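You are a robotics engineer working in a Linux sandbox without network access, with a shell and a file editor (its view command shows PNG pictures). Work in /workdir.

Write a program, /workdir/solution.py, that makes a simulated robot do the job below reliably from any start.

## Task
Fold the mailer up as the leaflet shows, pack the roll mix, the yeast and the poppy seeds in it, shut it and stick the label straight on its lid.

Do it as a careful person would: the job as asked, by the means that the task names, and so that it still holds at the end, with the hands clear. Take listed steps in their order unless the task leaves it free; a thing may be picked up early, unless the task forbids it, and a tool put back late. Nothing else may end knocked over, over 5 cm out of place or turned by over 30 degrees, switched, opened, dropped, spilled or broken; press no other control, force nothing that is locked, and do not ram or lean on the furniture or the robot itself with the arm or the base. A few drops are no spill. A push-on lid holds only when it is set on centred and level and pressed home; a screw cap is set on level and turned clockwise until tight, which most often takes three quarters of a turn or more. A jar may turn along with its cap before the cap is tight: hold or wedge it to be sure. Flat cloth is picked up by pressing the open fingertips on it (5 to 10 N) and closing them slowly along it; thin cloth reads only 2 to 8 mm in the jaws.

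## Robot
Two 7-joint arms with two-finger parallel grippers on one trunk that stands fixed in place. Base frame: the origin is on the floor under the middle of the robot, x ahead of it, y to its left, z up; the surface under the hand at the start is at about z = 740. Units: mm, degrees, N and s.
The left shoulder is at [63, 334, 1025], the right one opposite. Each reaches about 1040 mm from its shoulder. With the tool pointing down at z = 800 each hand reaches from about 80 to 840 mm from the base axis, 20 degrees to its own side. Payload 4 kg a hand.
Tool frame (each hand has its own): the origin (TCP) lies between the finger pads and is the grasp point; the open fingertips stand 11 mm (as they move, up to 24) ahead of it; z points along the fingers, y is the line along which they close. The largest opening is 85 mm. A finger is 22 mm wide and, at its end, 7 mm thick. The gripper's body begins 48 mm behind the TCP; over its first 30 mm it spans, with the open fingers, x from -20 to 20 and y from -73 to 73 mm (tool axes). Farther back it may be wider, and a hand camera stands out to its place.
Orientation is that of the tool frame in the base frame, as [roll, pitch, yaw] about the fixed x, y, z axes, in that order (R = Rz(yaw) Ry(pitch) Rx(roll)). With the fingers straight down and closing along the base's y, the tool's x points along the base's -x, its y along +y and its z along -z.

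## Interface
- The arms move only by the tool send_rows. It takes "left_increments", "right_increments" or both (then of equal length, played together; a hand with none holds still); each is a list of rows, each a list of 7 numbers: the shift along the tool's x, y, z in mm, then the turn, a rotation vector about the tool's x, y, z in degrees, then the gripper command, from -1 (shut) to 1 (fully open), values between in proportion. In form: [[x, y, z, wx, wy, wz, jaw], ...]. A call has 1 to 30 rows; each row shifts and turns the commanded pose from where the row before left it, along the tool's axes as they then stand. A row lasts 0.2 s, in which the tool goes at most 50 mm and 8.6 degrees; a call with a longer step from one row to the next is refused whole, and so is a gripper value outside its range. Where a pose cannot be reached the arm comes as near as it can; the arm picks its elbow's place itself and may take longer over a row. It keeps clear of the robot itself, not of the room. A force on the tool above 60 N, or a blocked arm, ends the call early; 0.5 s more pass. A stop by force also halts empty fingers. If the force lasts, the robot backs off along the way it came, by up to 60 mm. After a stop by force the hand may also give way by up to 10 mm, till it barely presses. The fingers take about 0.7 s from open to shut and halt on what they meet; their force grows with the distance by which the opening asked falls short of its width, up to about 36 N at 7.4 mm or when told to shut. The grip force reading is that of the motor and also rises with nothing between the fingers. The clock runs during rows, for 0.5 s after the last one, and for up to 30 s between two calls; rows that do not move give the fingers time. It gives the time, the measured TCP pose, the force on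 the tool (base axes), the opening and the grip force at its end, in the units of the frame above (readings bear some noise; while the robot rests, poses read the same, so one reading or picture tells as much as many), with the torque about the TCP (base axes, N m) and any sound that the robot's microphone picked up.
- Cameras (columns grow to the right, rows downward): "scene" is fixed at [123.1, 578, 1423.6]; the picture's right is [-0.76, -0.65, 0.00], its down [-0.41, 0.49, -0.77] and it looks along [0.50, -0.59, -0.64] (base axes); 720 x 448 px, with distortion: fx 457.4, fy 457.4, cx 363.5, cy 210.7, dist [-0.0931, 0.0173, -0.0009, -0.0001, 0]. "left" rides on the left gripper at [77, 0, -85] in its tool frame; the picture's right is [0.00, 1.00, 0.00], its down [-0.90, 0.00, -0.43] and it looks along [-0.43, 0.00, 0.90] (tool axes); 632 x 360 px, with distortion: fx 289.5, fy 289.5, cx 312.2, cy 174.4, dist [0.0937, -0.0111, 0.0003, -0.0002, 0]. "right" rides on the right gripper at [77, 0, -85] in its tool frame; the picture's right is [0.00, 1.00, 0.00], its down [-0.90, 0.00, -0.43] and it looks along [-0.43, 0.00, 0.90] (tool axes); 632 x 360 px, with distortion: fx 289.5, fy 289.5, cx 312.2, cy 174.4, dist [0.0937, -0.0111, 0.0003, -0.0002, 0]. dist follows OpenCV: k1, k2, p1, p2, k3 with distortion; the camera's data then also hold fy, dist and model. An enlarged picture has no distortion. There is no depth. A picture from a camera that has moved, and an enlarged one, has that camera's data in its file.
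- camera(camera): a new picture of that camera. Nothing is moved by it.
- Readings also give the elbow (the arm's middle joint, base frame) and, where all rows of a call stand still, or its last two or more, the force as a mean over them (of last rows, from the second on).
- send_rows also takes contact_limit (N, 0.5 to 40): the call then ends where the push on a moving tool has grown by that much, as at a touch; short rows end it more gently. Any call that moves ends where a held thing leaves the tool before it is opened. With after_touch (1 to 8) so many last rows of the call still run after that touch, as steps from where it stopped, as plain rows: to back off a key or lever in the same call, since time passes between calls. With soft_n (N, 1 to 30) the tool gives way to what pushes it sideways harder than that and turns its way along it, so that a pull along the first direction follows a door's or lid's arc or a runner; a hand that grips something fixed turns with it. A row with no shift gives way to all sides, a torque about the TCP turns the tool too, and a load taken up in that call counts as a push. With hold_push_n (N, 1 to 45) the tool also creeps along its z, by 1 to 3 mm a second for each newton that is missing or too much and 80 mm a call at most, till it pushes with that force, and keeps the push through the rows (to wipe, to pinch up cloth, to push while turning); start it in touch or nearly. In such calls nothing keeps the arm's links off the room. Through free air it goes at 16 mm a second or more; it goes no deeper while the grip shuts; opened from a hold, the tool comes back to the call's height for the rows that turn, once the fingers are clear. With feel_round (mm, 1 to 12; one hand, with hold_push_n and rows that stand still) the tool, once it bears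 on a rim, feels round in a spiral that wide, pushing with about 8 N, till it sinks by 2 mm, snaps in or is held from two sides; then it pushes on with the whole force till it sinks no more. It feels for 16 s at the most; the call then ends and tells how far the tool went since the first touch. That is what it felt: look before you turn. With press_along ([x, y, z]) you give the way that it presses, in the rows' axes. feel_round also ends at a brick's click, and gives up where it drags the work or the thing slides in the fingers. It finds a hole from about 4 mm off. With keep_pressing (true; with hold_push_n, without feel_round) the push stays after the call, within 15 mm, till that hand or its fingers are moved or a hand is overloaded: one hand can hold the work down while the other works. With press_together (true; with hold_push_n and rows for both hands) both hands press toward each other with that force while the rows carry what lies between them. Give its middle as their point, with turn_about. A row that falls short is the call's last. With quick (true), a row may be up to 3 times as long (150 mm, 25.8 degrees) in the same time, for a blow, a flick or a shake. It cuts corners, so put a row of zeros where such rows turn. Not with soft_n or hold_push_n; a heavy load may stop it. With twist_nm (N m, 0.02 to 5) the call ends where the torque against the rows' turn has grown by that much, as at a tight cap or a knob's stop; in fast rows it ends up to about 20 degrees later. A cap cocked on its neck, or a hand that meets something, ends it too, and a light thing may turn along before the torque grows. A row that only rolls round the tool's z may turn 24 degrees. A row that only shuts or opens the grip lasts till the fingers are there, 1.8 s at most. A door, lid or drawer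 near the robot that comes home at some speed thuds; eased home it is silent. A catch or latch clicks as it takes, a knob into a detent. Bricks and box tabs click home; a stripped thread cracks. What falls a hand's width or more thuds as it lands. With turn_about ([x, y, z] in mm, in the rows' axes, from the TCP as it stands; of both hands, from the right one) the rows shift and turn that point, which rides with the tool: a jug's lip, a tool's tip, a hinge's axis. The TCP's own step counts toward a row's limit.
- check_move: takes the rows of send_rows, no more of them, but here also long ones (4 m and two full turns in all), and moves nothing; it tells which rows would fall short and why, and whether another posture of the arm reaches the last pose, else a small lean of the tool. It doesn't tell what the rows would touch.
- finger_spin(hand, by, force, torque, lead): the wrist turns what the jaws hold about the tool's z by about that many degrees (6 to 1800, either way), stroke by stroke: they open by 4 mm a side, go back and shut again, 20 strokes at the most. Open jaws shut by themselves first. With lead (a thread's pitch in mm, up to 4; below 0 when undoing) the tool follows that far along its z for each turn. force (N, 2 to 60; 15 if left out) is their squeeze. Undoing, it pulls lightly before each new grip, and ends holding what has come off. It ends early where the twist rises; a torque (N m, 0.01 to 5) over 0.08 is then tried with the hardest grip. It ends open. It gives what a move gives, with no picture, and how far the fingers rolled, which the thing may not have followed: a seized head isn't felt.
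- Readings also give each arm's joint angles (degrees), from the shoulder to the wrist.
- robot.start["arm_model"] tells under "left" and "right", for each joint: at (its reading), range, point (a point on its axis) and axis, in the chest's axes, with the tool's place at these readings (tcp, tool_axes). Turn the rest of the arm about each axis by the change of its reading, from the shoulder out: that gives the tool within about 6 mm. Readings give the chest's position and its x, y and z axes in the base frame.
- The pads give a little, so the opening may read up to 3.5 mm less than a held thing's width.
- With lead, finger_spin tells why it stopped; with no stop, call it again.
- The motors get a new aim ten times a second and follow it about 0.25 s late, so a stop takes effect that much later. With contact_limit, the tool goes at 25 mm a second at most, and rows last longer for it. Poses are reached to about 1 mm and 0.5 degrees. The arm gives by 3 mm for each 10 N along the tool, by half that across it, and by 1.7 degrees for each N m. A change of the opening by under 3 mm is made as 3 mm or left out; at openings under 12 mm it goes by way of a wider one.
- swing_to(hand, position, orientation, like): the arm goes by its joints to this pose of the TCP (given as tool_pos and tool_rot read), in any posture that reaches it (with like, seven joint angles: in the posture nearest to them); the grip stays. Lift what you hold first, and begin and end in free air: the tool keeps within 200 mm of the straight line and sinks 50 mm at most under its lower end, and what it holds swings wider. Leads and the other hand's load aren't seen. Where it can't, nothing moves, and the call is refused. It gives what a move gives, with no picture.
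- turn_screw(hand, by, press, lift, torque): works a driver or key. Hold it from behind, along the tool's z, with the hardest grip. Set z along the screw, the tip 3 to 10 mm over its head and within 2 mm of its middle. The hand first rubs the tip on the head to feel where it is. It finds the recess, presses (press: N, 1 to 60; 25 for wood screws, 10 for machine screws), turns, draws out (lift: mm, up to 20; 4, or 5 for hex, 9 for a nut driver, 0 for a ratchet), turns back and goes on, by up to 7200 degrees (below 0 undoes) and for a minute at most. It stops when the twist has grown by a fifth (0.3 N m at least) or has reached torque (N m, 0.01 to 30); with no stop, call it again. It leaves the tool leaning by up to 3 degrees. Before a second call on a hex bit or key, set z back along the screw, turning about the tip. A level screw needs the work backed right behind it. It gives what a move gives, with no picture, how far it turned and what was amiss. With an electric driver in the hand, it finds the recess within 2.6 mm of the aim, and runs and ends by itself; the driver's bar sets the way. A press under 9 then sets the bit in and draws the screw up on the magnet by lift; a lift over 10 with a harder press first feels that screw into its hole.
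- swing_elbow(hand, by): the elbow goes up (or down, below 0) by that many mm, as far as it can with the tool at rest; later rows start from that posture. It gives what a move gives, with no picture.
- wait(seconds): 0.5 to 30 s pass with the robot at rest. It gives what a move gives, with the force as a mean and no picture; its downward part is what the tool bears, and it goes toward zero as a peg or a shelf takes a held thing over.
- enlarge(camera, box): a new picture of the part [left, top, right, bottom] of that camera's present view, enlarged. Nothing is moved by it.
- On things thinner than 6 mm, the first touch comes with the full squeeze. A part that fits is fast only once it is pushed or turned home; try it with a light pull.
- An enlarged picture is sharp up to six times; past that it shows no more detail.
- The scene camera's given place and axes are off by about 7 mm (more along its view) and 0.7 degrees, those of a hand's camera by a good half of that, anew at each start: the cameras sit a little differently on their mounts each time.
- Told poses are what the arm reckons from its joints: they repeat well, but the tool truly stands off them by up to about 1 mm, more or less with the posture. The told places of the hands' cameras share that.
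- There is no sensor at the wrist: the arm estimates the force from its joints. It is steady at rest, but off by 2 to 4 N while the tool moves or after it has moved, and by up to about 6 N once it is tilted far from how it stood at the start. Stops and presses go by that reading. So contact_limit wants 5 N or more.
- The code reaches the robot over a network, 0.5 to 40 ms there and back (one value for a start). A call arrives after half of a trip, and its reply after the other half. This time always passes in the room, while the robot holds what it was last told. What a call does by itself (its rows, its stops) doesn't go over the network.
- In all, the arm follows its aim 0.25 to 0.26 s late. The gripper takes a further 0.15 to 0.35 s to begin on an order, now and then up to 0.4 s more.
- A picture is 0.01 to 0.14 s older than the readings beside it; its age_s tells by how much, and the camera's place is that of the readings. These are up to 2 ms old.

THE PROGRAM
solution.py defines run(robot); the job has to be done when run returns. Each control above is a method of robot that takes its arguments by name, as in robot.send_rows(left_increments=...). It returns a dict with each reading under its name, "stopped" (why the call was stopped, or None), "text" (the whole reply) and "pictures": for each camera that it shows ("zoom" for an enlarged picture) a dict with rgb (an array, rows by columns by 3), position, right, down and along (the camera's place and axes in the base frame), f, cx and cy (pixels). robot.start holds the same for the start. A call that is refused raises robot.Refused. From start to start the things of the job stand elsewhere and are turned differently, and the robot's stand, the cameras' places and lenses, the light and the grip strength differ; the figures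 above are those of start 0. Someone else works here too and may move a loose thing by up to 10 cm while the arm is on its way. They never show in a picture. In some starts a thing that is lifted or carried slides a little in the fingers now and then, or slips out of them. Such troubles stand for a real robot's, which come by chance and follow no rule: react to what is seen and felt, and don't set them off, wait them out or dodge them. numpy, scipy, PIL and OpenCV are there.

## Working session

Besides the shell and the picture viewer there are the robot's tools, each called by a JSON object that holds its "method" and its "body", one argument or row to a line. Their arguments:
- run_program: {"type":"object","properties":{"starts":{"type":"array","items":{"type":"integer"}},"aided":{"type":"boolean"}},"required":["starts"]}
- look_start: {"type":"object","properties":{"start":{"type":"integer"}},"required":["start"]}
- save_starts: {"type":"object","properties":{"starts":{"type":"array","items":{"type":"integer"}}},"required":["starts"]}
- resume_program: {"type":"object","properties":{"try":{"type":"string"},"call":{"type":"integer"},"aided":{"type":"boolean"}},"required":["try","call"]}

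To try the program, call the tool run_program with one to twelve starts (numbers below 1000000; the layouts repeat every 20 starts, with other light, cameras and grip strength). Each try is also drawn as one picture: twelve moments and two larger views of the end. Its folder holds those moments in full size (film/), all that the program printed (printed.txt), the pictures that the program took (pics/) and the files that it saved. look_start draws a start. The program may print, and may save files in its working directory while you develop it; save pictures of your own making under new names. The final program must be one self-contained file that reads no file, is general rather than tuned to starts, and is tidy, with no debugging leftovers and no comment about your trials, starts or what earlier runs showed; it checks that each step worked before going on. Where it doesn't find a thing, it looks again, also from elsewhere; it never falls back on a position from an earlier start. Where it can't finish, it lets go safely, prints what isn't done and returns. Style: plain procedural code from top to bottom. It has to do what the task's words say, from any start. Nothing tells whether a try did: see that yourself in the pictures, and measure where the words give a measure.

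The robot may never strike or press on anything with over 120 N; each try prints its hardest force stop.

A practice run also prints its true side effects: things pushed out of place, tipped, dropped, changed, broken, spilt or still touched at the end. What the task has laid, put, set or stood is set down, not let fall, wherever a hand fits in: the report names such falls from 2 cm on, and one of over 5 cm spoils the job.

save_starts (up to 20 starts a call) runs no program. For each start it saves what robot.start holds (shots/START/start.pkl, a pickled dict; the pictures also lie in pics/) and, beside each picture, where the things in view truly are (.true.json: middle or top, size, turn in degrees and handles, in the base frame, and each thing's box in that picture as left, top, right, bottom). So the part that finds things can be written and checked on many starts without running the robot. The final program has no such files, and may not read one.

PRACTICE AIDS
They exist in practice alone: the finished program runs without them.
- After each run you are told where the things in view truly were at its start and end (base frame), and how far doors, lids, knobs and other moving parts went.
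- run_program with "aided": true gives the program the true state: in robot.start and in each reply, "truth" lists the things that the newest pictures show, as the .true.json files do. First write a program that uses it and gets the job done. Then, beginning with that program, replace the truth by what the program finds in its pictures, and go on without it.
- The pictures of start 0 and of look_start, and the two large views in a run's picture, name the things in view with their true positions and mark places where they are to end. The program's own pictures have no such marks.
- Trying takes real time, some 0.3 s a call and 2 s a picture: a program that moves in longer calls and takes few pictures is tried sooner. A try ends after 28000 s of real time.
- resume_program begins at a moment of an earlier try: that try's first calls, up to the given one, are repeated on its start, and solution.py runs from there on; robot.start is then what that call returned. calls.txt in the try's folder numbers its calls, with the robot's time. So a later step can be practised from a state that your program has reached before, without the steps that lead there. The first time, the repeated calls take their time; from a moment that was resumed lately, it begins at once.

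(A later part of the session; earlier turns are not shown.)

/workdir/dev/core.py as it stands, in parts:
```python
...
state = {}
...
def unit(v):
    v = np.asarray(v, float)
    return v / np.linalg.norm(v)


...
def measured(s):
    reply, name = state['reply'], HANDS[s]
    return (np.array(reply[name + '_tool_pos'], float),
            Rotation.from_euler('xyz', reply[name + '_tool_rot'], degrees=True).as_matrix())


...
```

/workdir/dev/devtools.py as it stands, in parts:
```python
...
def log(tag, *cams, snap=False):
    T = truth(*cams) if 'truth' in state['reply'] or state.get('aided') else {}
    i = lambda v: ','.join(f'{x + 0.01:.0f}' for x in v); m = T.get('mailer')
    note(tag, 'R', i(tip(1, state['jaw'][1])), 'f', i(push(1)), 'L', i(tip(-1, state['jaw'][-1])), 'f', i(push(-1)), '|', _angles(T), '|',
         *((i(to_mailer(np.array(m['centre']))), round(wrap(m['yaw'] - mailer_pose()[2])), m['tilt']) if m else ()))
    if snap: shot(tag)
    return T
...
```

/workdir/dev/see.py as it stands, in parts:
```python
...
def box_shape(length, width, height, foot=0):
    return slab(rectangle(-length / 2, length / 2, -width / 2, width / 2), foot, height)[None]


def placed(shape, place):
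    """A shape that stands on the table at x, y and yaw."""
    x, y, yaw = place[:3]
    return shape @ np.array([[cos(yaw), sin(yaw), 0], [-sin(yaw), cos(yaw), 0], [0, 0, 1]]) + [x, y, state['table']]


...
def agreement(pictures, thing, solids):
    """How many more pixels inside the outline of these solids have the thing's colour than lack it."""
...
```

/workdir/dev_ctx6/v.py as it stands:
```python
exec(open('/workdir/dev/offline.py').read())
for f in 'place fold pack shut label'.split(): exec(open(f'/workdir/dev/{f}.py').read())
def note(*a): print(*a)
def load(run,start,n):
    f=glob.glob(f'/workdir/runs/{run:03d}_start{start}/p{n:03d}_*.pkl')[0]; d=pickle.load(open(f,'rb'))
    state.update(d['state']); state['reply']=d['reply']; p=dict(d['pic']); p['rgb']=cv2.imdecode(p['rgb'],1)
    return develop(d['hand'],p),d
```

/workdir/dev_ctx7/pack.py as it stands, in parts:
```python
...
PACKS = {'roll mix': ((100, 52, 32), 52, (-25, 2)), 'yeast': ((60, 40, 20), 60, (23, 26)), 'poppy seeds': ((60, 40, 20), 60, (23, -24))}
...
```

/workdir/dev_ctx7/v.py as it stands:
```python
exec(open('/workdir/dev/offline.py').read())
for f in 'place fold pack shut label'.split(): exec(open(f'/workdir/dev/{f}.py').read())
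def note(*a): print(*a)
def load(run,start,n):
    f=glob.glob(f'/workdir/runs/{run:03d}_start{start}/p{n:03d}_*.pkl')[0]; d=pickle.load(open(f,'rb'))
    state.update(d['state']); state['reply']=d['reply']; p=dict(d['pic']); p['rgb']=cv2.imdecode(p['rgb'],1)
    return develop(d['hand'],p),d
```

View /tmp/a.png

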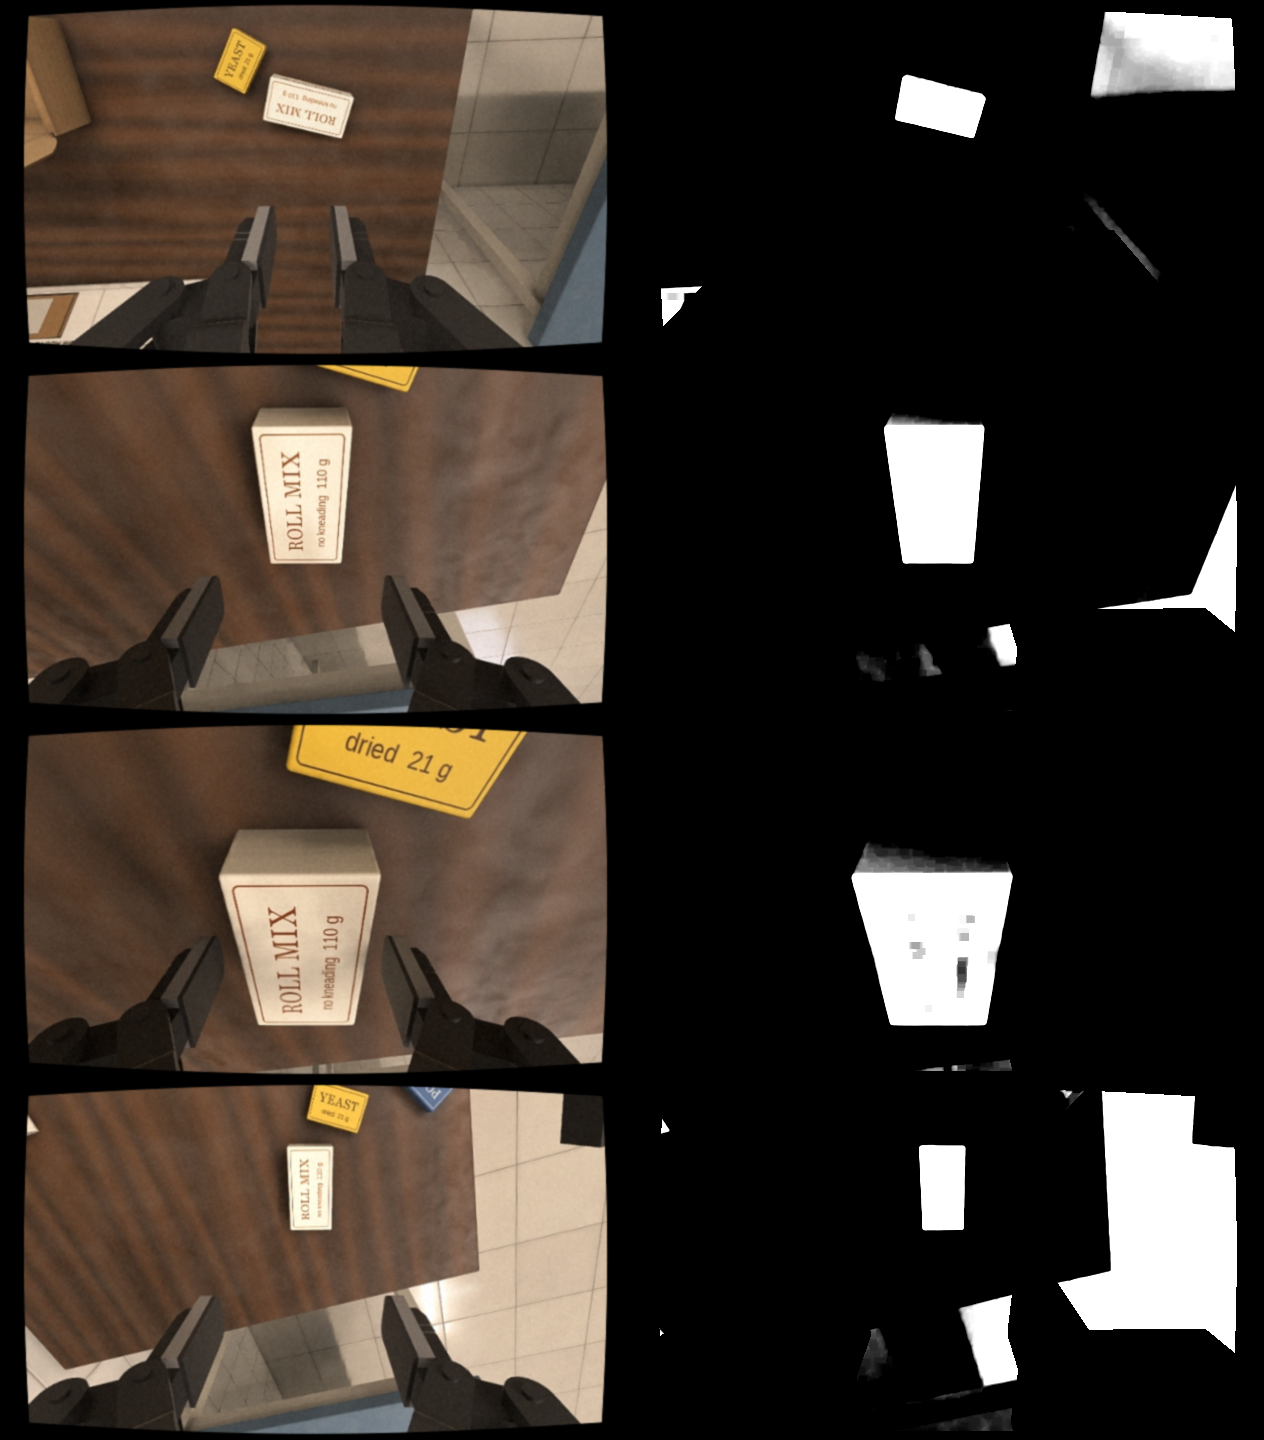

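```bash
cd /workdir; cp -r dev dev_ctx8; cat > /tmp/t1.py <<'E'
exec(open('/workdir/dev/v.py').read())
import re
for run in (60,63):
  for dn in sorted(glob.glob(f'/workdir/runs/{run:03d}_start*')):
    st=int(dn.split('start')[1]); L=open(dn+'/log.txt').read().splitlines(); out=[]
    for i,l in enumerate(L):
        if ' between ' in l:
            j=i-1
            while ' find ' not in L[j]: j-=1
            m=re.search(r'find p(\d+) ([a-z ]+) \[',L[j]); n=int(m.group(1))+1; name=m.group(2)
            p,d=load(run,st,n); place=state['packs'][name]
            along=unit(measured(-1)[1][:,0]*[1,1,0]); size=PACKS[name][0]
            off=max((agreement([p],name,placed(box_shape(*size,foot),place+along*off)),off,foot) for off in range(-48,49,3) for foot in (0,size[2]))
            out.append(f"{name[0]}{l.split()[-1]}>{off[1]}{'t' if off[2] else ''}")
            if len(out)>7: break
    print(run,st,*out)
E
python3 /tmp/t1.py; cat dev/shut.py; for s in 117 125 121; do echo; echo $s; sed -n '/== 15/,/== 17/p' runs/063_start$s/log.txt | cut -c1-200; done
```

```text
60 108 r0>0 y3>3 r0>0 y3>3 p0>0 p0>0
60 112 p0>0 r-3>9t y0>0 p0>0
60 113 r0>0 r0>0 y0>0 p3>3
60 114 r0>0 y3>3 r0>0 y0>0 p0>0
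60 116 y0>0 r0>0 y0>0 p0>0
60 117 r0>0 y0>0 p-48>-33t p0>0
60 118 y0>0 r-3>-3 y-48>-42t y0>0 p0>0
60 119
63 113 r0>0 r0>0 y0>0 p0>0
63 117 r0>0 y0>0 p0>0
63 119 r-3>-3 y0>0 p0>0
63 121 p0>0 r0>0 y0>0 p0>0
63 123 r0>0 r0>0 y0>0 p0>0
63 125 r0>0 y0>0 p0>0
63 129 p0>0 r-3>-3 y-48>-48t y0>0 p3>3
63 135 y-48>-48t p-6>0t r-18>0t r-18>0t r-15>0t r-15>0t r-18>0t r-18>0t


# ---------------------------------------------------------------- shutting

def fold_wing(s):
    """Wipe a wing of the upright lid round its crease and squeeze it against the lid."""
    axes, wing = stance(X * s, 55 * s, 0), HANDS[s] + ' wing'

    def pad(u, v, z=112, width=42):
        return at([u * s, v, z], axes, width, pad=Y, lead=-X * s)

    set_to_work(s, 'rim', 42, pad(126, 78), pad(56, 33))
    expect(20, {wing: 95})
    move(s, pad(190, 78, 180), pad(160, 78))
    move(s, *[pad(87 + 40 * cos(a) + 1.5 * sin(a), 66 - 40 * sin(a) + 1.5 * cos(a)) for a in range(-15, 91, 15)], step=10)
    move(s, pad(75, 28), pad(64, 32.5), pad(56, 33), step=8)
    state['jaw'][s] = 13
    move(s, pad(56, 47.5, width=13), step=5)
    stay(8)
    log(f'squeezed {opening(s)}', HANDS[s])  # DEV
    set_jaw(s, 42)
    move(s, pad(64, 32.5), pad(75, 28), pad(100, 26), pad(150, 26, 170), step=14)
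    move(s, pad(170, 0, 220))
    view(s)
    check(angle_of(wing) > 55, f'the {wing} springs back too far')
    expect(0, {wing: 96})


def fold_tuck():
    """Pinch the tuck flap and bend it forward, but not so far that it loses its spring."""
    def pinch(angle, u=52):
        lid = -min(angle / 8, 10)
        tuck = angle + lid
        return at([u, 59 - 114.7 * sin(lid) - 28 * sin(tuck), 59.7 + 114.7 * cos(lid) + 28 * cos(tuck)],
                  turn(X, tuck) @ stance(X, 78, 0))

    set_to_work(1, 'rim', 36, pinch(0, 130), pinch(0), pinch(52), pinch(104))
    first = np.clip(angle_of('tuck'), 0, 40)
    move(1, above(pinch(first, 160), 40), pinch(first, 130))
    move(1, pinch(first), step=20)
    set_jaw(1, 0)
    log(f'tuck pinched {opening(1)}')  # DEV
    check(opening(1) > 1.4, 'the tuck flap is not between the fingers')
    expect(12, {'tuck': 30})
    move(1, *[pinch(a) for a in np.linspace(first, 104, 14)[1:]], step=10)
    stay(6)
    check(opening(1) > 1.4, 'the tuck flap has slipped from the fingers')
    move(1, *[pinch(a) for a in range(98, 57, -10)], step=10)
    set_jaw(1, 24)
    move(1, pinch(58, 150), step=20)
    expect(8, {'tuck': 58})
    expect(3, {'lid': 0})
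    view(1)


def shut_lid():
    """One finger brings the lid down while the other one pushes the tuck flap in behind the front wall."""
    axes = stance(X, 0, -18)

    def on_lid(angle, out):
        return at([0, 59 - out * sin(angle) + 1.5 * cos(angle), 59.7 + out * cos(angle) + 1.5 * sin(angle)], axes, 76, pad=-Y)

    def front(v, z, width=76):
        return at([0, v, z], axes, width, pad=Y)

    set_to_work(1, 'rim', 76, on_lid(-14, 110), front(-74, 42))
    expect(15, {'lid': 70, 'tuck': 80})
    move(1, at([150, 60, 260], axes), above(on_lid(-14, 110), 90))
    move(1, on_lid(-14, 110), *[on_lid(a, np.interp(a, [0, 30, 72], [110, 100, 88])) for a in range(0, 73, 8)], step=14)
    log('lid down', 'right')  # DEV
    for v in (-98, -78, -68, -58, -48):
        move(1, front(v, 64.5), step=5)
        note('in', v, push(1), measured(1)[0] - state['aim'][1][0])  # DEV
        if (measured(1)[0] - state['aim'][1][0])[2] > 9:
            expect(15, {'lid': 40, 'tuck': 58})
            move(1, front(-98, 64.5), front(-85, 140), step=10)
            raise Failed('the tuck flap jams')
    log(f'in{v}', 'right')  # DEV
    for width in (68, 60, 50):
        state['jaw'][1] = width
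        move(1, front(-48, 64.5, width), step=2)
    log(f'w{width}', 'right')  # DEV
    move(1, front(-72, 64.5, 50), front(-74, 52, 50), step=5)
    move(1, front(-74, 42, 50), step=3)
    log('home', 'right')  # DEV
    stay(8)
    release()
    expect(10, {'lid': 90, 'tuck': 90})
    park(-1)
    view(1)
    log('alone', 'right', snap=True)  # DEV
    check(angle_of('lid') > 76, 'the lid does not stay shut')
    expect(0, {'lid': 90, 'tuck': 90, 'left wing': 90, 'right wing': 90})

117
966 == 15fold_tuck
973 look p59 m=0.93 at [517.  18. -91.] err [-0.3 -0.2 -0.1] F=90~1/90 B=90~1/90
980 tuck pinched 2.6 R 52,59,202 f -2,-2,-0 L -107,-20,55 f 2,2,-26 | RLW=98 TF=-0 | -0,0,1 0 0
999 look p60 m=0.97 at [522.  17. -89.] err [-0.1  0.5  0.3] F=92~1/90 B=91~1/89 T=55~1/54 L=-3~1/-1
999 == 16shut_lid
1013 look p61 m=0.96 at [522.  17. -89.] err [-0.4 -0.2  0.3] F=92~1/90 B=90~1/89 T=55~6/54
1020 lid down R 0,-61,76 f -2,-1,-2 L -109,-18,54 f 2,-0,-24 | L=70 TF=54 | -0,0,1 0 0
1021 in -98 [-2.4 -2.3 -1.6] [0.2 0.  0.1]
1023 in -78 [-3.2  3.2 -8.6] [-2.2  0.6  2.9]
1025 in -68 [-2.7 -1.3 -8.8] [0.  0.6 3.7]
1026 in -58 [-2.9  2.5 -7.2] [-1.7  0.7  4.2]
1026 in -48 [-1.7  0.2 -5.3] [-1.5  0.7  1.8]
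1026 in-48 R -1,-13,78 f -2,0,-5 L -109,-18,54 f 2,-0,-23 | BW=88 L=54 TF=96 | -0,0,1 0 0
1029   ! ['stopped in row 3 (left hand): LEFT']
1031 w50 R 0,-18,78 f -4,-6,-9 L -112,-23,41 f 2,2,-0 | BW=91 L=51 TF=117 | 1,-8,1 0 0
1035 home R -1,-49,63 f -7,5,-26 L -112,-23,41 f 3,1,2 | L=76 | 0,-28,1 -1 0
1045   ! ['stopped in row 4 (right hand): LEFT']
1051 look p62 m=0.99 at [505.  17. -89.] err [-0.1 -0.4  0.6] F=92~1/90 B=91~1/90 T=90~10/69! L=46~1/47
1051 alone R 150,16,244 f -2,-1,0 L -333,-96,272 f 0,0,-0 | L=47 TF=69 | -0,0,1 -1 0
1051 FAILED ['File "solution.py", line 1753, in run', 'File "solution.py", line 1537, in shut_lid', 'File "solution.py", line 25, in check', 'raise Failed(trouble)', '<run_path>.Failed: the lid does n
1051 failed R 150,16,244 f -2,-1,0 L -333,-96,272 f 0,0,-0 |  | -0,0,1 -1 0
1070 look p63 m=0.98 at [505.  17. -89.] err [ 1.4  1.9 -0. ] F=91~1/90 B=91~1/90 T=69~1/69 L=47~1/47
1088 look p64 m=0.97 at [506.  16. -89.] err [-0.6  0.7  0.2] F=91~1/90 B=91~1/90 T=70~1/69 L=46~1/47
1096 lid down R 0,-60,77 f -2,-2,-2 L -106,-17,55 f 1,2,-22 | L=70 | 1,1,1 0 0
1096 in -98 [-2.6 -2.8 -1. ] [ 0.5 -0.6 -0.1]
1098 in -78 [-2.8 -1.3 -2.4] [-0.  -0.1  0.2]
1099 in -68 [-2.3 -0.1  1.4] [-0.2  0.4 -0.2]
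1100 in -58 [-1.8  0.  -2.1] [-0.9  0.1 -0.5]
1101 in -48 [-3.   0.5 -1.1] [-0.8  0.1  0.7]
1101 in-48 R -0,-13,77 f -3,0,-1 L -106,-17,55 f 1,2,-22 | BW=90 L=60 TF=110 | 1,1,1 0 0
1105 w50 R -0,-26,74 f -2,1,0 L -106,-17,55 f 1,2,-22 | BW=91 L=68 TF=108 | 1,1,1 0 0
1106   ! ['stopped in row 1 (right hand): LEFT']
1111 home R -1,-50,49 f -1,-2,-0 L -108,-19,55 f 6,5,-26 | L=91 TF=88 | 1,1,1 0 0
1121   ! ['stopped in row 3 (left hand): LEFT']
1128 look p65 m=0.98 at [506.  16. -89.] err [-1.  -0.4  0.1] F=90~1/89 B=91~1/91 T=90~9/88 L=83~1/91!
1128 alone R 149,1,244 f -3,-2,-0 L -332,-100,272 f 1,1,-0 |  | -0,1,1 0 0
1128 == 17make_room_for_label

125
980 == 15fold_tuck
987 look p59 m=1.00 at [420.  30. -94.] err [ 1.1  0.1 -0.4] F=92~1/90 B=90~1/90
994 tuck pinched 2.8 R 52,58,203 f -1,6,2 L -105,-18,56 f -0,-1,-26 | RLW=95 TF=-0 | 0,-1,1 0 0
1014 look p60 m=0.97 at [428.  29. -91.] err [-1.7 -0.5  0.4] F=93~1/90 B=90~1/89 T=53~1/?
1014 == 16shut_lid
1028 look p61 m=1.00 at [427.  29. -91.] err [ 0.5 -0.8  0.3] F=93~1/90 B=90~1/89 T=53~5/?
1035 lid down R 0,-61,77 f -3,-1,-5 L -109,-15,55 f -2,-3,-21 | L=69 TF=53 | -1,-0,1 0 0
1036 in -98 [-2.6 -3.3 -4.5] [-0.2  0.3 -0.1]
1037 in -78 [-3.6  5.2 -6. ] [-2.5  0.5  1.9]
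1038 in -68 [-4.   6.7 -5.5] [-1.9  0.7  2.5]
1039 in -58 [-3.7  5.2 -3.6] [-1.7  0.6  2.3]
1041   ! ['stopped in row 2 (right hand): LEFT']
1042 in -48 [-4.6  4.6 -3.7] [-0.2  0.7  1. ]
1042 in-48 R -1,-12,77 f -5,5,-4 L -108,-14,54 f -0,-6,-19 | L=51 TF=98 | -1,-0,1 0 0
1044   ! ['stopped in row 3 (left hand): LEFT']
1047 w50 R 1,-22,72 f -2,-4,-6 L -110,-21,45 f 0,0,-0 | L=64 TF=133 | 1,-13,1 -2 0
1051 home R 0,-51,60 f -8,7,-30 L -110,-21,45 f -1,-1,0 | BW=91 L=77 TF=122 | 1,-33,1 -2 0
1061   ! ['stopped in row 4 (right hand): LEFT']
1067 look p62 m=1.00 at [404.  28. -91.] err [ 0.3 -0.6  0.1] F=91~1/90 B=92~1/91 T=80~10/72 L=46~1/46
1067 alone R 149,23,245 f -2,2,2 L -331,-10,271 f -1,0,-1 | L=46 TF=72 | -1,-0,1 0 0
1067 FAILED ['File "solution.py", line 1753, in run', 'File "solution.py", line 1537, in shut_lid', 'File "solution.py", line 25, in check', 'raise Failed(trouble)', '<run_path>.Failed: the lid does n
1067 failed R 149,23,245 f -2,2,2 L -331,-10,271 f -1,0,-1 |  | -1,-0,1 0 0
1081 look p63 m=0.99 at [404.  28. -91.] err [ 0.7  0.6 -0.4] F=91~1/90 B=91~1/91 T=73~1/72 L=46~1/46
1098 look p64 m=1.00 at [404.  28. -91.] err [-0.   0.2 -0.2] F=92~1/90 B=92~1/91 T=73~1/72 L=46~1/46
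1106 lid down R 0,-61,77 f -3,2,-4 L -104,-16,56 f -0,1,-29 | L=70 | 0,0,1 0 0
1107 in -98 [-2.7  1.1 -3.6] [0.4 0.3 0.1]
1108 in -78 [-0.9  2.  -1.5] [-0.5  0.1  0. ]
1109 in -68 [-1.2  4.  -2.4] [-0.5 -0.  -0.1]
1110 in -58 [-1.5  2.8 -2.5] [-0.2 -0.1  0.3]
1111 in -48 [-1.2  3.9 -1. ] [-0.4  0.2  0.8]
1111 in-48 R -0,-12,77 f -1,4,-1 L -104,-16,56 f -1,1,-29 | L=59 TF=111 | 0,0,1 0 0
1114 w50 R 0,-24,73 f -2,0,-1 L -104,-16,56 f -1,1,-29 | L=69 TF=114 | 0,0,1 0 0
1116   ! ['stopped in row 4 (right hand): LEFT']
1120 home R 0,-50,50 f -2,-0,-3 L -104,-15,55 f 4,2,-32 | L=91 TF=89 | 0,0,1 0 0
1130   ! ['stopped in row 3 (left hand): LEFT']
1137 look p65 m=0.99 at [404.  27. -91.] err [-0.4 -0.3 -0.2] F=90~1/89 B=91~1/91 T=90~9/89 L=84~1/91
1137 alone R 149,0,245 f -1,3,-0 L -331,-11,271 f -2,0,-2 |  | -0,0,1 0 0
1137 == 17make_room_for_label

121
1046 == 15fold_tuck
1051 look p64 m=0.98 at [421.  60. -92.] err [-1.2  1.4  0.1] F=91~1/90 B=91~1/90
1058 tuck pinched 2.8 R 52,60,203 f -3,1,1 L -104,-17,56 f 0,2,-29 | BW=90 RLW=98 TF=0 | 1,1,1 0 0
1078 look p65 BAD m=0.83 at [427.  59. -89.] err [-5.2  0.6 -0.3] F=97~1/90 B=85~1/89 T=60~7/53 L=4~2/-1
1078 == 16shut_lid
1093 look p66 m=0.84 at [427.  59. -89.] err [-3.3  0.9 -0.6] F=95~1/90 B=86~1/89 T=59~8/? L=4~1/-1
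1100 lid down R 1,-60,77 f 0,3,-2 L -107,-14,55 f -1,-3,-24 | L=70 TF=53 | 1,3,1 1 0
1101 in -98 [-0.7  1.1 -2. ] [-0.3 -0.4  0.2]
1102 in -78 [-0.7  7.5 -4.8] [-2.   0.4  1.7]
1103 in -68 [-2.   6.8 -5.3] [-1.1  0.5  2.8]
1104 in -58 [ 0.2  6.5 -4.4] [-1.9  0.6  2. ]
1105 in -48 [ 1.1  6.2 -2.4] [-1.5  0.4  1. ]
1105 in-48 R -0,-13,77 f 1,6,-2 L -107,-14,55 f -1,-3,-24 | BW=88 L=56 TF=96 | 1,3,1 1 0
1110 w50 R 0,-23,74 f -2,-0,-2 L -107,-15,54 f -1,-0,-24 | L=67 RLW=97 TF=114 | 2,0,1 0 0
1111   ! ['stopped in row 4 (right hand): LEFT']
1115 home R -0,-50,50 f -0,2,-3 L -108,-20,42 f -0,-1,-1 | L=90 TF=89 | 4,-2,1 -1 0
1130 look p67 m=0.95 at [422.  56. -91.] err [ 0.  -0.3 -0.7] F=90~1/89 B=91~1/91 T=90~10/89 L=89~10/91
1130 alone R 146,7,244 f 0,3,-0 L -333,-32,270 f 0,1,-0 | BW=91 | -0,-0,1 1 0
1130 == 17make_room_for_label
```

```bash
cd /workdir; cat dev/fold.py; cat dev/main.py
```

```text
# ---------------------------------------------------------------- folding

# The ways of holding the mailer down: the place on the hand's side, the hand's lean outward, its opening and its force.
HOLDS = {'blank': ((35, 15, 0), 25, 0, 36), 'back wall': ((35, 100, 0), 25, 0, 33), 'strip': ((190, 0, 0), 8, 85, 35),
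         'floor': ((45, 0, 0), 15, 0, 35), 'rim': ((103.3, -16, 56.2), 20, 62, 30)}


def hold_pose(s, name):
    (u, v, z), lean, width, _ = HOLDS[name]
    return at([u * s, v, z + 6 + 11 * sin(lean)], stance(X * s, lean * s, 0), width)


def hold(s, name, newtons=None):
    """Hold the card down with the fingertips of one hand; more gently once an arm has been overloaded."""
    state['jaw'][s] = HOLDS[name][2]
    move(s, above(hold_pose(s, name), 130))
    check(move(s, hold_pose(s, name), contact_limit=12), 'something is in the way of the hand that is to hold the mailer')
    press_down(newtons or max(HOLDS[name][3] - 4 * state['overloads'], 27), s)
    state['hold'] = (s, name)


def release():
    state['hold'] = None
    rise(190, 1, -1)


def take_hold(s, name, newtons=None):
    release()
    park(-s)
    prepare(s, HOLDS[name][2], hold_pose(s, name))
    hold(s, name, newtons)


def set_to_work(s, held_by, width, *poses):
    """Have the other hand hold the mailer, and bring this one over it, turned for the poses to come."""
    if state['hold'] != (-s, held_by):
        take_hold(-s, held_by)
    prepare(s, width, *poses)
    check(np.hypot(*(measured(-s)[0] - hold_pose(-s, held_by)[0])[:2]) < 18, 'the mailer has moved under the hand')


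def lift_flap(s, hinge, inward, camera, length, preloads):
    """Raise a flat flap by the friction of a pad on its edge, while the other hand holds the blank, and pinch it upright."""
    hinge, inward = np.asarray(hinge, float), np.asarray(inward, float)

    def pad(out, height, width=85):
        return at(hinge - inward * out + Z * height, stance(camera, *(-2.5 * inward[:2])), width, pad=inward)

    for preload in preloads:
        state['jaw'][s] = 85
        move(s, pad(length + 10, 90), pad(length + 10, 15))
        move(s, pad(length + 8, -1.5), step=8)
        move(s, pad(length - 4, -1.5), step=4)
        short = (state['aim'][s][0] - measured(s)[0]) @ state['frame'] @ inward - 4
        move_in_frame(-s, -inward * preload * 0.6, step=4)
        move(s, pad(length + short - preload, -1.5), step=4)
        note('preload', preload, f'short {short:.1f}', push(s))  # DEV
        move(s, *[pad(short + (length - preload) * cos(a), (length - preload * 0.6) * sin(a) - 1 + min(a / 5, 3))
                  for a in range(6, 67, 6)], step=8)
        log('flap')  # DEV
        move(s, pad(length + 14, 56), step=15)
        move_in_frame(-s, inward * preload * 0.6, step=4)
        state['jaw'][s] = 60
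        move(s, pad(length + 12, 56, 60))
        move(s, pad(length + 12, 10, 60), *[pad(length * cos(a), length * sin(a) - 11, 60) for a in (21, 28, 36, 44, 50)],
             pad(24, 33, 60), step=10)
        log('second')  # DEV
        state['jaw'][s] = 36
        move(s, pad(10, 31, 36), step=6)
        state['jaw'][s] = 0
        stay(0.4)
        move(s, at(hinge + Z * 30, stance(camera)), step=4)
        stay(0.8)
        log(f'pinched {opening(s)}')  # DEV
        if opening(s) > 1.4:
            return
        rise(100, s)
        view(s)
    raise Failed('a flap does not come up')


def break_creases():
    """Lift the front wall; then, with the back wall held flat, tip the base up by it."""
    def tipped(angle):
        lean = angle / 3
        return at([-28, 59 - 118 * cos(angle) + 30 * sin(lean), 118 * sin(angle) + 30 * cos(lean)], stance(-X, 0, lean))

    set_to_work(-1, 'blank', 85, tipped(0))
    expect(12, {'front': angle_of('front')})
    lift_flap(-1, [-28, -59, 0], Y, -X, 57, (14, 15, 16))
    expect(12, {'front': 50, 'back': 25})
    rise(100, 1)
    hold(1, 'back wall')
    move(-1, *[tipped(a) for a in range(6, 61, 6)], step=14)
    stay(8)
    move(-1, *[tipped(a) for a in range(54, 29, -6)], step=14)
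    rise(150, 1)
    move(-1, *[tipped(a) for a in range(24, -1, -6)], step=14)
    hold(1, 'strip')
    set_jaw(-1, 30)
    rise(150, -1)
    view(-1)
    check(angle_of('back') > 12, 'the back wall still lies flat')


def press_over(s, pressing):
    """Press a wall far over and keep it there, making up for the arm's give, until its crease has set."""
    beyond = 0
    for angle in [140, 144, 148, 151, 154] + [155] * 6:
        position, axes = pressing(angle)
        onward = unit(pressing(angle + 1)[0] - position)
        move(s, (position + onward * beyond, axes), step=5)
        stay(0.4)
        beyond = np.clip(beyond + 0.8 * (position - measured(s)[0]) @ onward, 0, 16)
    log(f'over {beyond:.1f}')  # DEV


def check_wall(wall):
    expect(10, {wall: 90})
    expect(10, {f'{side} {wall} ear': -25 for side in HANDS.values()})
    view(-1)
    check(angle_of(wall) > 72, f'the {wall} wall springs back too far')


def fold_back_wall():
    def behind(angle, r=48, lean=10, u=-30):
        axes, normal = stance(Y, -lean, 0), vec(0, -sin(angle), cos(angle))
        x, y, z = axes.T @ normal
        gap = 1.5 + 11 * abs(x) + 7 * abs(y) + max(0, -z * 28)
        return at(vec(u, 59 + r * cos(angle), 1.5 + r * sin(angle)) - normal * gap, axes)

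    def over():
        return [behind(a, 188, 45, -62) for a in range(20, 131, 10)] + [behind(134, 140, 35, -62), behind(136, 90, 20, -45), behind(137)]

    set_to_work(-1, 'strip', 0, behind(20, 188, 45, -110), *over()[::2])
    expect(15, {'back': 70})
    move(-1, above(behind(20, 188, 45, -130), 130), behind(20, 188, 45, -110), *over(), step=25)
    press_over(-1, behind)
    move(-1, *over()[:4:-1], behind(70, 188, 45, -170), step=25)
    park(-1)
    check_wall('back')


def fold_front_wall():
    axes = stance(-X)

    def face(angle, r=44):
        return at([-28, -59 - r * cos(angle) - 1.5 * sin(angle), 1.5 + r * sin(angle) - 1.5 * cos(angle)], axes, lead=Y)

    set_to_work(-1, 'strip', 0, face(75), face(135))
    expect(15, {'front': 70})
    over = [at([-28, -105, 22], axes, lead=Y)] + [face(a) for a in range(75, 136, 15)]
    move(-1, at([-28, -130, 120], axes), at([-28, -130, 22], axes))
    move(-1, *over, step=12)
    press_over(-1, face)
    move(-1, *over[:0:-1], at([-28, -100, 44], axes), step=12)
    rise(150, -1)
    check_wall('front')


def fold_ears(s):
    """Wipe the two ears of one side round their creases, well past square, since they spring back."""
    def wiper(end, angle, clear=0):
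        dodge = np.interp(angle, [40, 100], [0, 1]) * (end > 0)
        axes = stance(vec(s * cos(60 * dodge), -sin(60 * dodge), 0), (30 - 10 * dodge) * s, np.interp(angle, [0, 50], [0, -14]) * (end > 0))
        along, outward = vec(s * cos(angle), -end * sin(angle), 0), vec(s * sin(angle), end * cos(angle), 0)
        x, y, _ = axes.T @ outward
        radius, height = np.interp(angle, [0, 60], [46, 42]), np.interp(angle, [60, 100], [30, 22])
        return at(vec(95 * s, 60 * end, height) + along * radius + outward * (1.5 + 11 * abs(x) + 8 * abs(y) + clear), axes)

    set_to_work(s, 'strip' if s < 0 else 'floor', 0, wiper(1, -45), wiper(1, 125), wiper(-1, 125))
    leaning = stance(X * s, 30 * s, 0)
    ears = {1: HANDS[s] + ' back ear', -1: HANDS[s] + ' front ear'}
    for end, ear in ears.items():
        expect(20, {ear: 70})
        move(s, at([165 * s, 6 + 119 * end, 160], leaning), at([125 * s, 6 + 119 * end, 30], leaning))
        move(s, *[wiper(end, a) for a in range(-35, 126, 10)], step=10)
        log('ear', HANDS[s])  # DEV
        stay(6)
        move(s, *[wiper(end, a) for a in range(120, 49, -10)], step=14)
        move(s, wiper(end, 40, 10), at([170 * s, 50 * end, 50], leaning), at([180 * s, 50 * end, 160], leaning))
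    view(s)
    check(min(angle_of(ear) for ear in ears.values()) > 30, 'an ear still sticks out')
    expect(0, {ear: 70 for ear in ears.values()})


def side_at(s, spread, outer, top, inner):
    expect(spread, {HANDS[s] + ' outer wall': outer, HANDS[s] + ' wall top': top, HANDS[s] + ' inner wall': inner})


def raise_side_wall(s):
    """Lift the side's outer strip, pinch it and draw the whole side upright by it."""
    expect(12, {HANDS[s] + ' inner wall': 0})
    lift_flap(s, [160 * s, 0, 0], -X * s, -Y, 58.3, (10, 13, 15))
    side_at(s, 10, 5, 5, 35)
    expect(6, {'front': 84, 'back': 84})
    slack = 0
    for a in range(12, 93, 10):
        outward = vec(s * cos(a), 0, sin(a))
        move(s, at(vec(98 * s, 0, 30) + outward * [62, 0, 59] + outward * slack, stance(-Y)), step=12)
        slack = np.clip(slack + 0.7 * (measured(s)[0] - state['aim'][s][0]) @ state['frame'] @ outward, -15, 5)
        note('draw', a, f'{slack:.1f}', push(s), push(-s))  # DEV
    stay(5)
    check(opening(s) > 1.4, 'a side has slipped from the fingers')
    side_at(s, 12, 52, 10, 25)
    state['raised'].add(s)
    state['clicks'] = 0
    set_jaw(s, 30)
    rise(160, s)
    log('raised', HANDS[s])  # DEV


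def nudge_walls(s):
    """Push the front wall and the lid upright, so that the ears stand low enough for the side to roll over them."""
    axes = stance(-Y)
    state['jaw'][s] = 0
    move(s, at([65 * s, -105, 160], axes), at([65 * s, -105, 45], axes))
    move(s, at([65 * s, -55, 45], axes, lead=Y), step=10)
    move(s, at([65 * s, -95, 45], axes), at([65 * s, -95, 120], axes), at([60 * s, -10, 255], axes),
         at([55 * s, 140, 255], stance(-Y, 0, -12)), at([55 * s, 140, 200], axes))
    move(s, at([55 * s, 44, 200], axes, lead=-Y), step=15)
    move(s, at([55 * s, 100, 200], axes), at([55 * s, 100, 255], axes), at([150 * s, 0, 255], axes))
    log('nudged', HANDS[s])  # DEV


def roll_side_wall(s):
    """Roll the inner wall over with one finger while the other one comes down outside the outer wall."""
    axes = stance(-Y)
    state['jaw'][s] = 48
    move(s, at([175 * s, 0, 150], axes, 48, pad=X * s), at([175 * s, 0, 92], axes, 48, pad=X * s))
    move(s, *[at([u * s, 0, z], axes, 48, pad=X * s) for u, z in ((125, 96), (95, 96), (75, 88), (64, 76), (58, 64), (56, 54))], step=10)
    log('roll', HANDS[s])  # DEV
    for gap, height in ((42, 45), (34, 37), (24, 30), (14, 27)):
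        state['jaw'][s] = gap
        move(s, at([102 * s, 0, height], axes, gap, pad=-X * s), step=3)
    log(f'gap {opening(s)}', HANDS[s])  # DEV


def click_side_wall(s):
    """Lean the hand along the wall, which the jaws guide, until its palm presses the wall's top and the tabs snap into their slots."""
    axes = stance(-Y, 0, -40)
    move(s, at([95 * s, 30, 22], axes), step=8, angle=6)
    free = force(s)
    for gap in (9, 8, 9.5, 6.5):
        set_jaw(s, gap)
        for height in (15, 10, 6, 2, -2, -6):
            move(s, at([95 * s, 30, height], axes), step=2.5)
            if (force(s) - free)[2] > (26 if state['clicks'] >= 2 else 36):
                break
        log(f'down {gap} {height} {opening(s)}', HANDS[s])  # DEV
        if state['clicks'] >= 2:
            break
        state['jaw'][s] = 14
        move(s, at([95 * s, 30, 17], axes), step=5)
    state['jaw'][s] = 24
    move(s, at([95 * s, 30, 20], axes), step=5)
    move(s, at([95 * s, 0, 110], stance(-Y, 0, -20)))


def make_room_on_left():
    """Clear the left side's way of packs and draw the mailer to where the left arm can press that side home."""
    release()
    park(1)
    for name in PACKS:
        seek_pack(name)
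    room = footprint(SIDE_ROOM, left_side_place(mailer_pose()))
    for name in packs_within(room):
        set_aside(name, room | footprint(present_shape(), mailer_pose(), 20))
    if mailer_pose()[1] > left_side_place(mailer_pose())[1] + 5:
        take_hold(1, 'floor', 12)
        way = left_side_place(mailer_pose()) - mailer_pose()
        shift(1, way * 1.12, step=10)
        set_mailer(*(mailer_pose() + way))
        release()


def fold_side(s):
    side = HANDS[s]
    set_to_work(s, 'floor', 85, at([220 * s, 0, 0], stance(-Y)), at([98 * s, 0, 89], stance(-Y)), at([95 * s, 30, 12], stance(-Y, 0, -40)))
    if s not in state['raised']:
        raise_side_wall(s)
    if state['clicks'] < 2:
        if s > 0:
            nudge_walls(s)
        side_at(s, 15, 70, 60, 80)
        expect(4, {'front': 89, 'back': 89})
        roll_side_wall(s)
        click_side_wall(s)
    if state['clicks'] < 2:
        view(s)
        check(angle_of(side + ' outer wall') > 82, 'the tabs of a side wall do not snap into their slots')
    side_at(s, 0, 90, 90, 90)
    expect(0, {side + ' front ear': 90, side + ' back ear': 90})
    log('up', HANDS[s])  # DEV


# ---------------------------------------------------------------- the job

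STEPS = (('find the things', survey),
         ('bring the blank into place', place_blank),
         ('break the creases of the front and back walls', break_creases),
         ('fold up the back wall', fold_back_wall),
         ('fold up the front wall', fold_front_wall),
         ('fold in the left ears', fold_ears, -1),
         ('fold in the right ears', fold_ears, 1),
         ('fold up and lock the right side', fold_side, 1),
         ('make room on the left', make_room_on_left),
         ('fold up and lock the left side', fold_side, -1),
         ('pack the roll mix', pack, 'roll mix'),
         ('pack the yeast', pack, 'yeast'),
         ('pack the poppy seeds', pack, 'poppy seeds'),
         ('fold the left wing', fold_wing, -1),
         ('fold the right wing', fold_wing, 1),
         ('fold the tuck flap', fold_tuck),
         ('shut the lid', shut_lid),
         ('bring the box into place for the label', make_room_for_label),
         ('lay the label on the lid', lay_label),
         ('press the label on straight', press_label))


def let_go():
    """Set down what a hand carries, open the fingers and take the hands up and out of the way."""
    state.update(hold=None, aim={s: measured(s) for s in HANDS})
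    for s in HANDS:
        try:
            if opening(s) > max(state['jaw'][s] + 1, 35):
                shift(s, -Z * 100, contact_limit=6, carrying=True)
            set_jaw(s, np.clip(opening(s) + 14, 24, 85))
            park(s)
        except Exception as trouble:
            print(f'The {HANDS[s]} hand could not be taken clear: {trouble}.')


def run(robot):
    begin(robot)
    for index, (what, step, *arguments) in enumerate(STEPS):
        if skip_step(index, step, arguments): continue  # DEV
        for _ in range(4):
            try:
                step(*arguments)
                break
            except Exception as trouble:
                print(f'Could not {what}: {trouble}.')
                failed_note()  # DEV
                let_go()
        else:
            print('Not done: ' + '; '.join(what for what, *_ in STEPS[index:]) + '.')
            return
    print('The mailer is folded, packed, shut and labelled.')
```

```bash
cd /workdir; sed -n '/== 02/,/== 03/p' runs/063_start125/log.txt | cut -c1-220; grep -n -B8 -A2 STOP runs/063_start125/trace.txt | grep 02break | cut -c1-230 | head -40; grep -c "limit" runs/063_*/log.txt
```

```text
86 == 02break_creases
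97 look p11 m=0.94 at [407.  27. -92.] err [ 0.4  0.3 -0.1]
115 look p12 m=0.92 at [407.  27. -92.] err [ 1.3  1.4 -0.1]
121 preload 14 short 1.3 [ 2.6 15.2 -8. ]
122   ! ['stopped in row 2 (right hand): the force on the tool passed its limit at 60 N (the readings are from after the stop); the commande']
122 FAILED ['File "solution.py", line 145, in move_both', 'File "solution.py", line 122, in send', 'File "solution.py", line 25, in check', 'raise Failed(trouble)', '<run_path>.Failed: an arm was stopped: stopped in row 
122 failed R 38,13,8 f 0,2,-2 L -29,-71,2 f -0,1,-3 | FW=1 | 2,4,1 -2 0
142 look p13 m=0.94 at [410.  27. -94.] err [ 1.  -0.2 -0.2]
161 look p14 m=0.93 at [410.  27. -94.] err [ 1.5  0.9 -0.1]
167 preload 14 short 1.2 [ 1.5 16.1 -8.2]
170 flap R 38,12,7 f -4,-6,-26 L -29,-41,50 f 4,9,-8 | FW=57 | 3,5,1 -3 0
177 second R 39,14,7 f -6,4,-32 L -28,-56,35 f 1,3,-3 | FW=50 | 2,9,1 -4 0
182 pinched 4.8 R 39,13,7 f -6,5,-32 L -26,-54,32 f -3,-8,-2 | FW=85 | 2,7,1 -2 0
228 look p15 m=0.92 at [412.  30. -94.] err [ 1.5  0.8 -0. ] F=53~1/52 B=24~0/25
228 == 03fold_back_wall
43-112.2 02break_ sw R p 421,-19,769 f -4,-3,35 e 375,-332,1303 q 1,49,-38,116,33,10,-149 | L p 400,358,1030 f 1,0,4 e 104,386,1439 q -46,10,-48,102,8,72,-92 | 
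44-113.7 02break_ 5 R p 421,-19,769 f -4,-3,34 e 375,-332,1303 q 1,49,-38,116,33,10,-149 | L p 413,177,1005 f 1,-0,-1 e 195,372,1421 q -14,20,-51,98,17,70,-128 | 
45-114.6 02break_ 2 R p 421,-19,769 f -4,-2,34 e 375,-332,1303 q 1,49,-38,116,33,10,-149 | L p 412,177,1005 f 1,-0,1 e 193,372,1422 q -15,20,-51,98,16,70,-128 | 
46-116.9 02break_ 8 R p 421,-19,769 f -4,-2,34 e 375,-332,1303 q 1,49,-38,116,33,10,-149 | L p 325,59,768 f 1,-1,1 e 265,183,1362 q 37,37,-14,121,26,24,-160 | 
47-118.0 02break_ 3 R p 421,-19,769 f -4,-2,34 e 375,-332,1303 q 1,49,-38,116,33,10,-149 | L p 327,59,753 f 0,0,2 e 264,165,1354 q 40,39,-9,121,21,20,-155 | 
48-119.2 02break_ 3 R p 421,-19,769 f -4,-2,34 e 375,-332,1303 q 1,49,-38,116,33,10,-149 | L p 334,59,752 f -8,1,5 e 271,169,1351 q 39,39,-10,119,21,22,-153 | 
49-120.2 02break_ 3 R p 420,-19,769 f 6,-3,31 e 371,-324,1309 q 2,48,-36,117,33,7,-149 | L p 334,59,752 f -8,1,6 e 272,169,1351 q 38,39,-10,119,21,22,-153 | 
50-121.3 02break_ 3 R p 419,-20,769 f 6,-2,31 e 370,-323,1309 q 2,48,-36,118,33,7,-149 | L p 338,60,752 f -15,3,8 e 275,171,1350 q 38,40,-10,119,21,23,-152 | 
51:122.2 02break_ 11 R p 419,-20,769 f -2,0,2 e 369,-323,1311 q 3,48,-36,118,32,7,-149 | L p 338,60,753 f -0,0,3 e 274,170,1350 q 38,40,-10,119,21,23,-152 | STOP
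52-124.5 02break_ 6 R p 420,-20,769 f -2,1,3 e 369,-324,1310 q 2,48,-36,117,32,8,-149 | L p 338,60,753 f -1,0,2 e 274,171,1350 q 38,40,-10,119,21,23,-152 | 
53-127.7 02break_ 13 R p 401,-302,1029 f -1,-2,0 e 132,-442,1424 q -53,19,-74,102,19,74,-118 | L p 338,60,753 f -1,1,3 e 274,171,1350 q 38,40,-10,119,21,23,-152 | 
runs/063_start113/log.txt:0
runs/063_start117/log.txt:0
runs/063_start119/log.txt:0
runs/063_start121/log.txt:0
runs/063_start123/log.txt:0
runs/063_start125/log.txt:2
runs/063_start129/log.txt:0
runs/063_start135/log.txt:0
```

```bash
cd /workdir; for f in $(grep -l "passed its limit" runs/0[56]*/log.txt); do echo $f; grep -B2 "! .*passed its limit" $f | cut -c1-150; done 2>/dev/null | tail -60; echo; for d in runs/063_*; do echo $d $(grep -m1 -B1 -A0 "02break_ 11" $d/trace.txt | head -1 | cut -c1-110); done; grep -h "hardest" -r runs/059* runs/060* runs/063* 2>/dev/null | head
```

```text
runs/054_start0/log.txt
616 flap R 50,-1,5 f -11,3,-43 L -139,1,54 f 7,-3,-3 | LIW=58 LWT=10 | 4,-0,1 0 0
628 pinched 2.9 R 50,-1,5 f -5,2,-41 L -160,-0,29 f 3,-3,-0 | LIW=76 LOW=4 | 4,-0,1 0 0
630   ! ['stopped in row 6 (right hand): the force on the tool passed its limit at 60 N (the readings are from after the stop); the commande']
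runs/054_start12/log.txt
718 roll R 32,-4,5 f -2,-2,-40 L -81,1,60 f 2,2,-13 | FW=89 LWT=85 | -14,-2,1 0 0
724 gap 12.8 R 31,-4,5 f -2,-2,-40 L -87,1,31 f -12,-1,-7 | LIW=87 LWT=93 | -14,-2,1 0 0
730   ! ['stopped in row 2 (left hand): the force on the tool passed its limit at 63 N (the readings are from after the stop); the commanded']
runs/054_start19/log.txt
125 preload 14 short 0.2 [ 3.5 19.5 -8.7]
128 flap R 38,16,7 f -3,-9,-37 L -28,-41,51 f 5,12,-10 | FW=60 | 2,4,1 -2 0
135   ! ['stopped in row 12 (right hand): the force on the tool passed its limit at 60 N (the readings are from after the stop); the command']
runs/060_start112/log.txt
151 look p16 m=0.91 at [407. 116. -90.] err [-0.9 -0.5 -0.2]
158 preload 14 short -0.7 [-0.7 19.7 -6.8]
159   ! ['stopped in row 2 (right hand): the force on the tool passed its limit at 60 N (the readings are from after the stop); the commande']
runs/060_start113/log.txt
665 draw 12 0.5 [ 0.7 -3.7  3.5] [ -2.8   0.7 -39.3]
666 draw 22 0.1 [ 1.  -3.5  4. ] [ -2.8   0.6 -39.2]
667   ! ['stopped in row 1 (right hand): the force on the tool passed its limit at 60 N (the readings are from after the stop); the commande']
runs/060_start119/log.txt
108 look p12 m=0.92 at [459. -34. -88.] err [-1.8 -0.5  0.8]
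115 preload 14 short -1.9 [ 1.3 19.4 -7.1]
116   ! ['stopped in row 2 (right hand): the force on the tool passed its limit at 60 N (the readings are from after the stop); the commande']
--
133 look p13 m=0.92 at [462. -35. -89.] err [-0.  -0.3 -0. ]
150 look p14 m=0.91 at [462. -35. -89.] err [-1.7  0.2  0.1]
157   ! ['stopped in row 3 (right hand): the force on the tool passed its limit at 60 N (the readings are from after the stop); the commande']
--
176 look p15 m=0.93 at [464. -35. -91.] err [ 0.1 -1.1  0.6]
195 look p16 m=0.93 at [464. -35. -91.] err [-1.6 -0.5  0.7]
201   ! ['stopped in row 3 (right hand): the force on the tool passed its limit at 60 N (the readings are from after the stop); the commande']
runs/063_start125/log.txt
115 look p12 m=0.92 at [407.  27. -92.] err [ 1.3  1.4 -0.1]
121 preload 14 short 1.3 [ 2.6 15.2 -8. ]
122   ! ['stopped in row 2 (right hand): the force on the tool passed its limit at 60 N (the readings are from after the stop); the commande']

runs/063_start113 148.5 02break_ 3 R p 477,70,768 f 9,1,32 e 405,-287,1262 q 8,56,-41,98,36,21,-152 | L p 392,147,752 f -18,-1,8
runs/063_start117 119.2 02break_ 3 R p 517,-30,769 f 8,-2,30 e 411,-383,1251 q -7,58,-46,100,35,25,-139 | L p 434,47,752 f -19,2
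runs/063_start119 122.5 02break_ 3 R p 470,-81,769 f 8,3,32 e 385,-414,1278 q -13,54,-45,111,34,19,-135 | L p 384,-8,752 f -20,3
runs/063_start121 173.6 02break_ 3 R p 421,42,769 f 6,-3,33 e 370,-272,1303 q 12,49,-33,111,27,9,-149 | L p 340,120,752 f -17,1,
runs/063_start123 152.3 02break_ 3 R p 475,-19,769 f 7,1,31 e 399,-364,1271 q -4,55,-44,106,36,19,-143 | L p 389,54,752 f -17,3,
runs/063_start125 121.3 02break_ 3 R p 419,-20,769 f 6,-2,31 e 370,-323,1309 q 2,48,-36,118,33,7,-149 | L p 338,60,752 f -15,3,8
runs/063_start129 146.9 02break_ 3 R p 425,-19,769 f 7,-2,34 e 375,-332,1303 q 1,49,-38,116,34,9,-149 | L p 342,56,752 f -18,1,8
runs/063_start135 166.7 02break_ 3 R p 468,-25,769 f 8,-0,32 e 391,-357,1284 q -3,53,-41,110,37,15,-148 | L p 386,57,752 f -17,2
```

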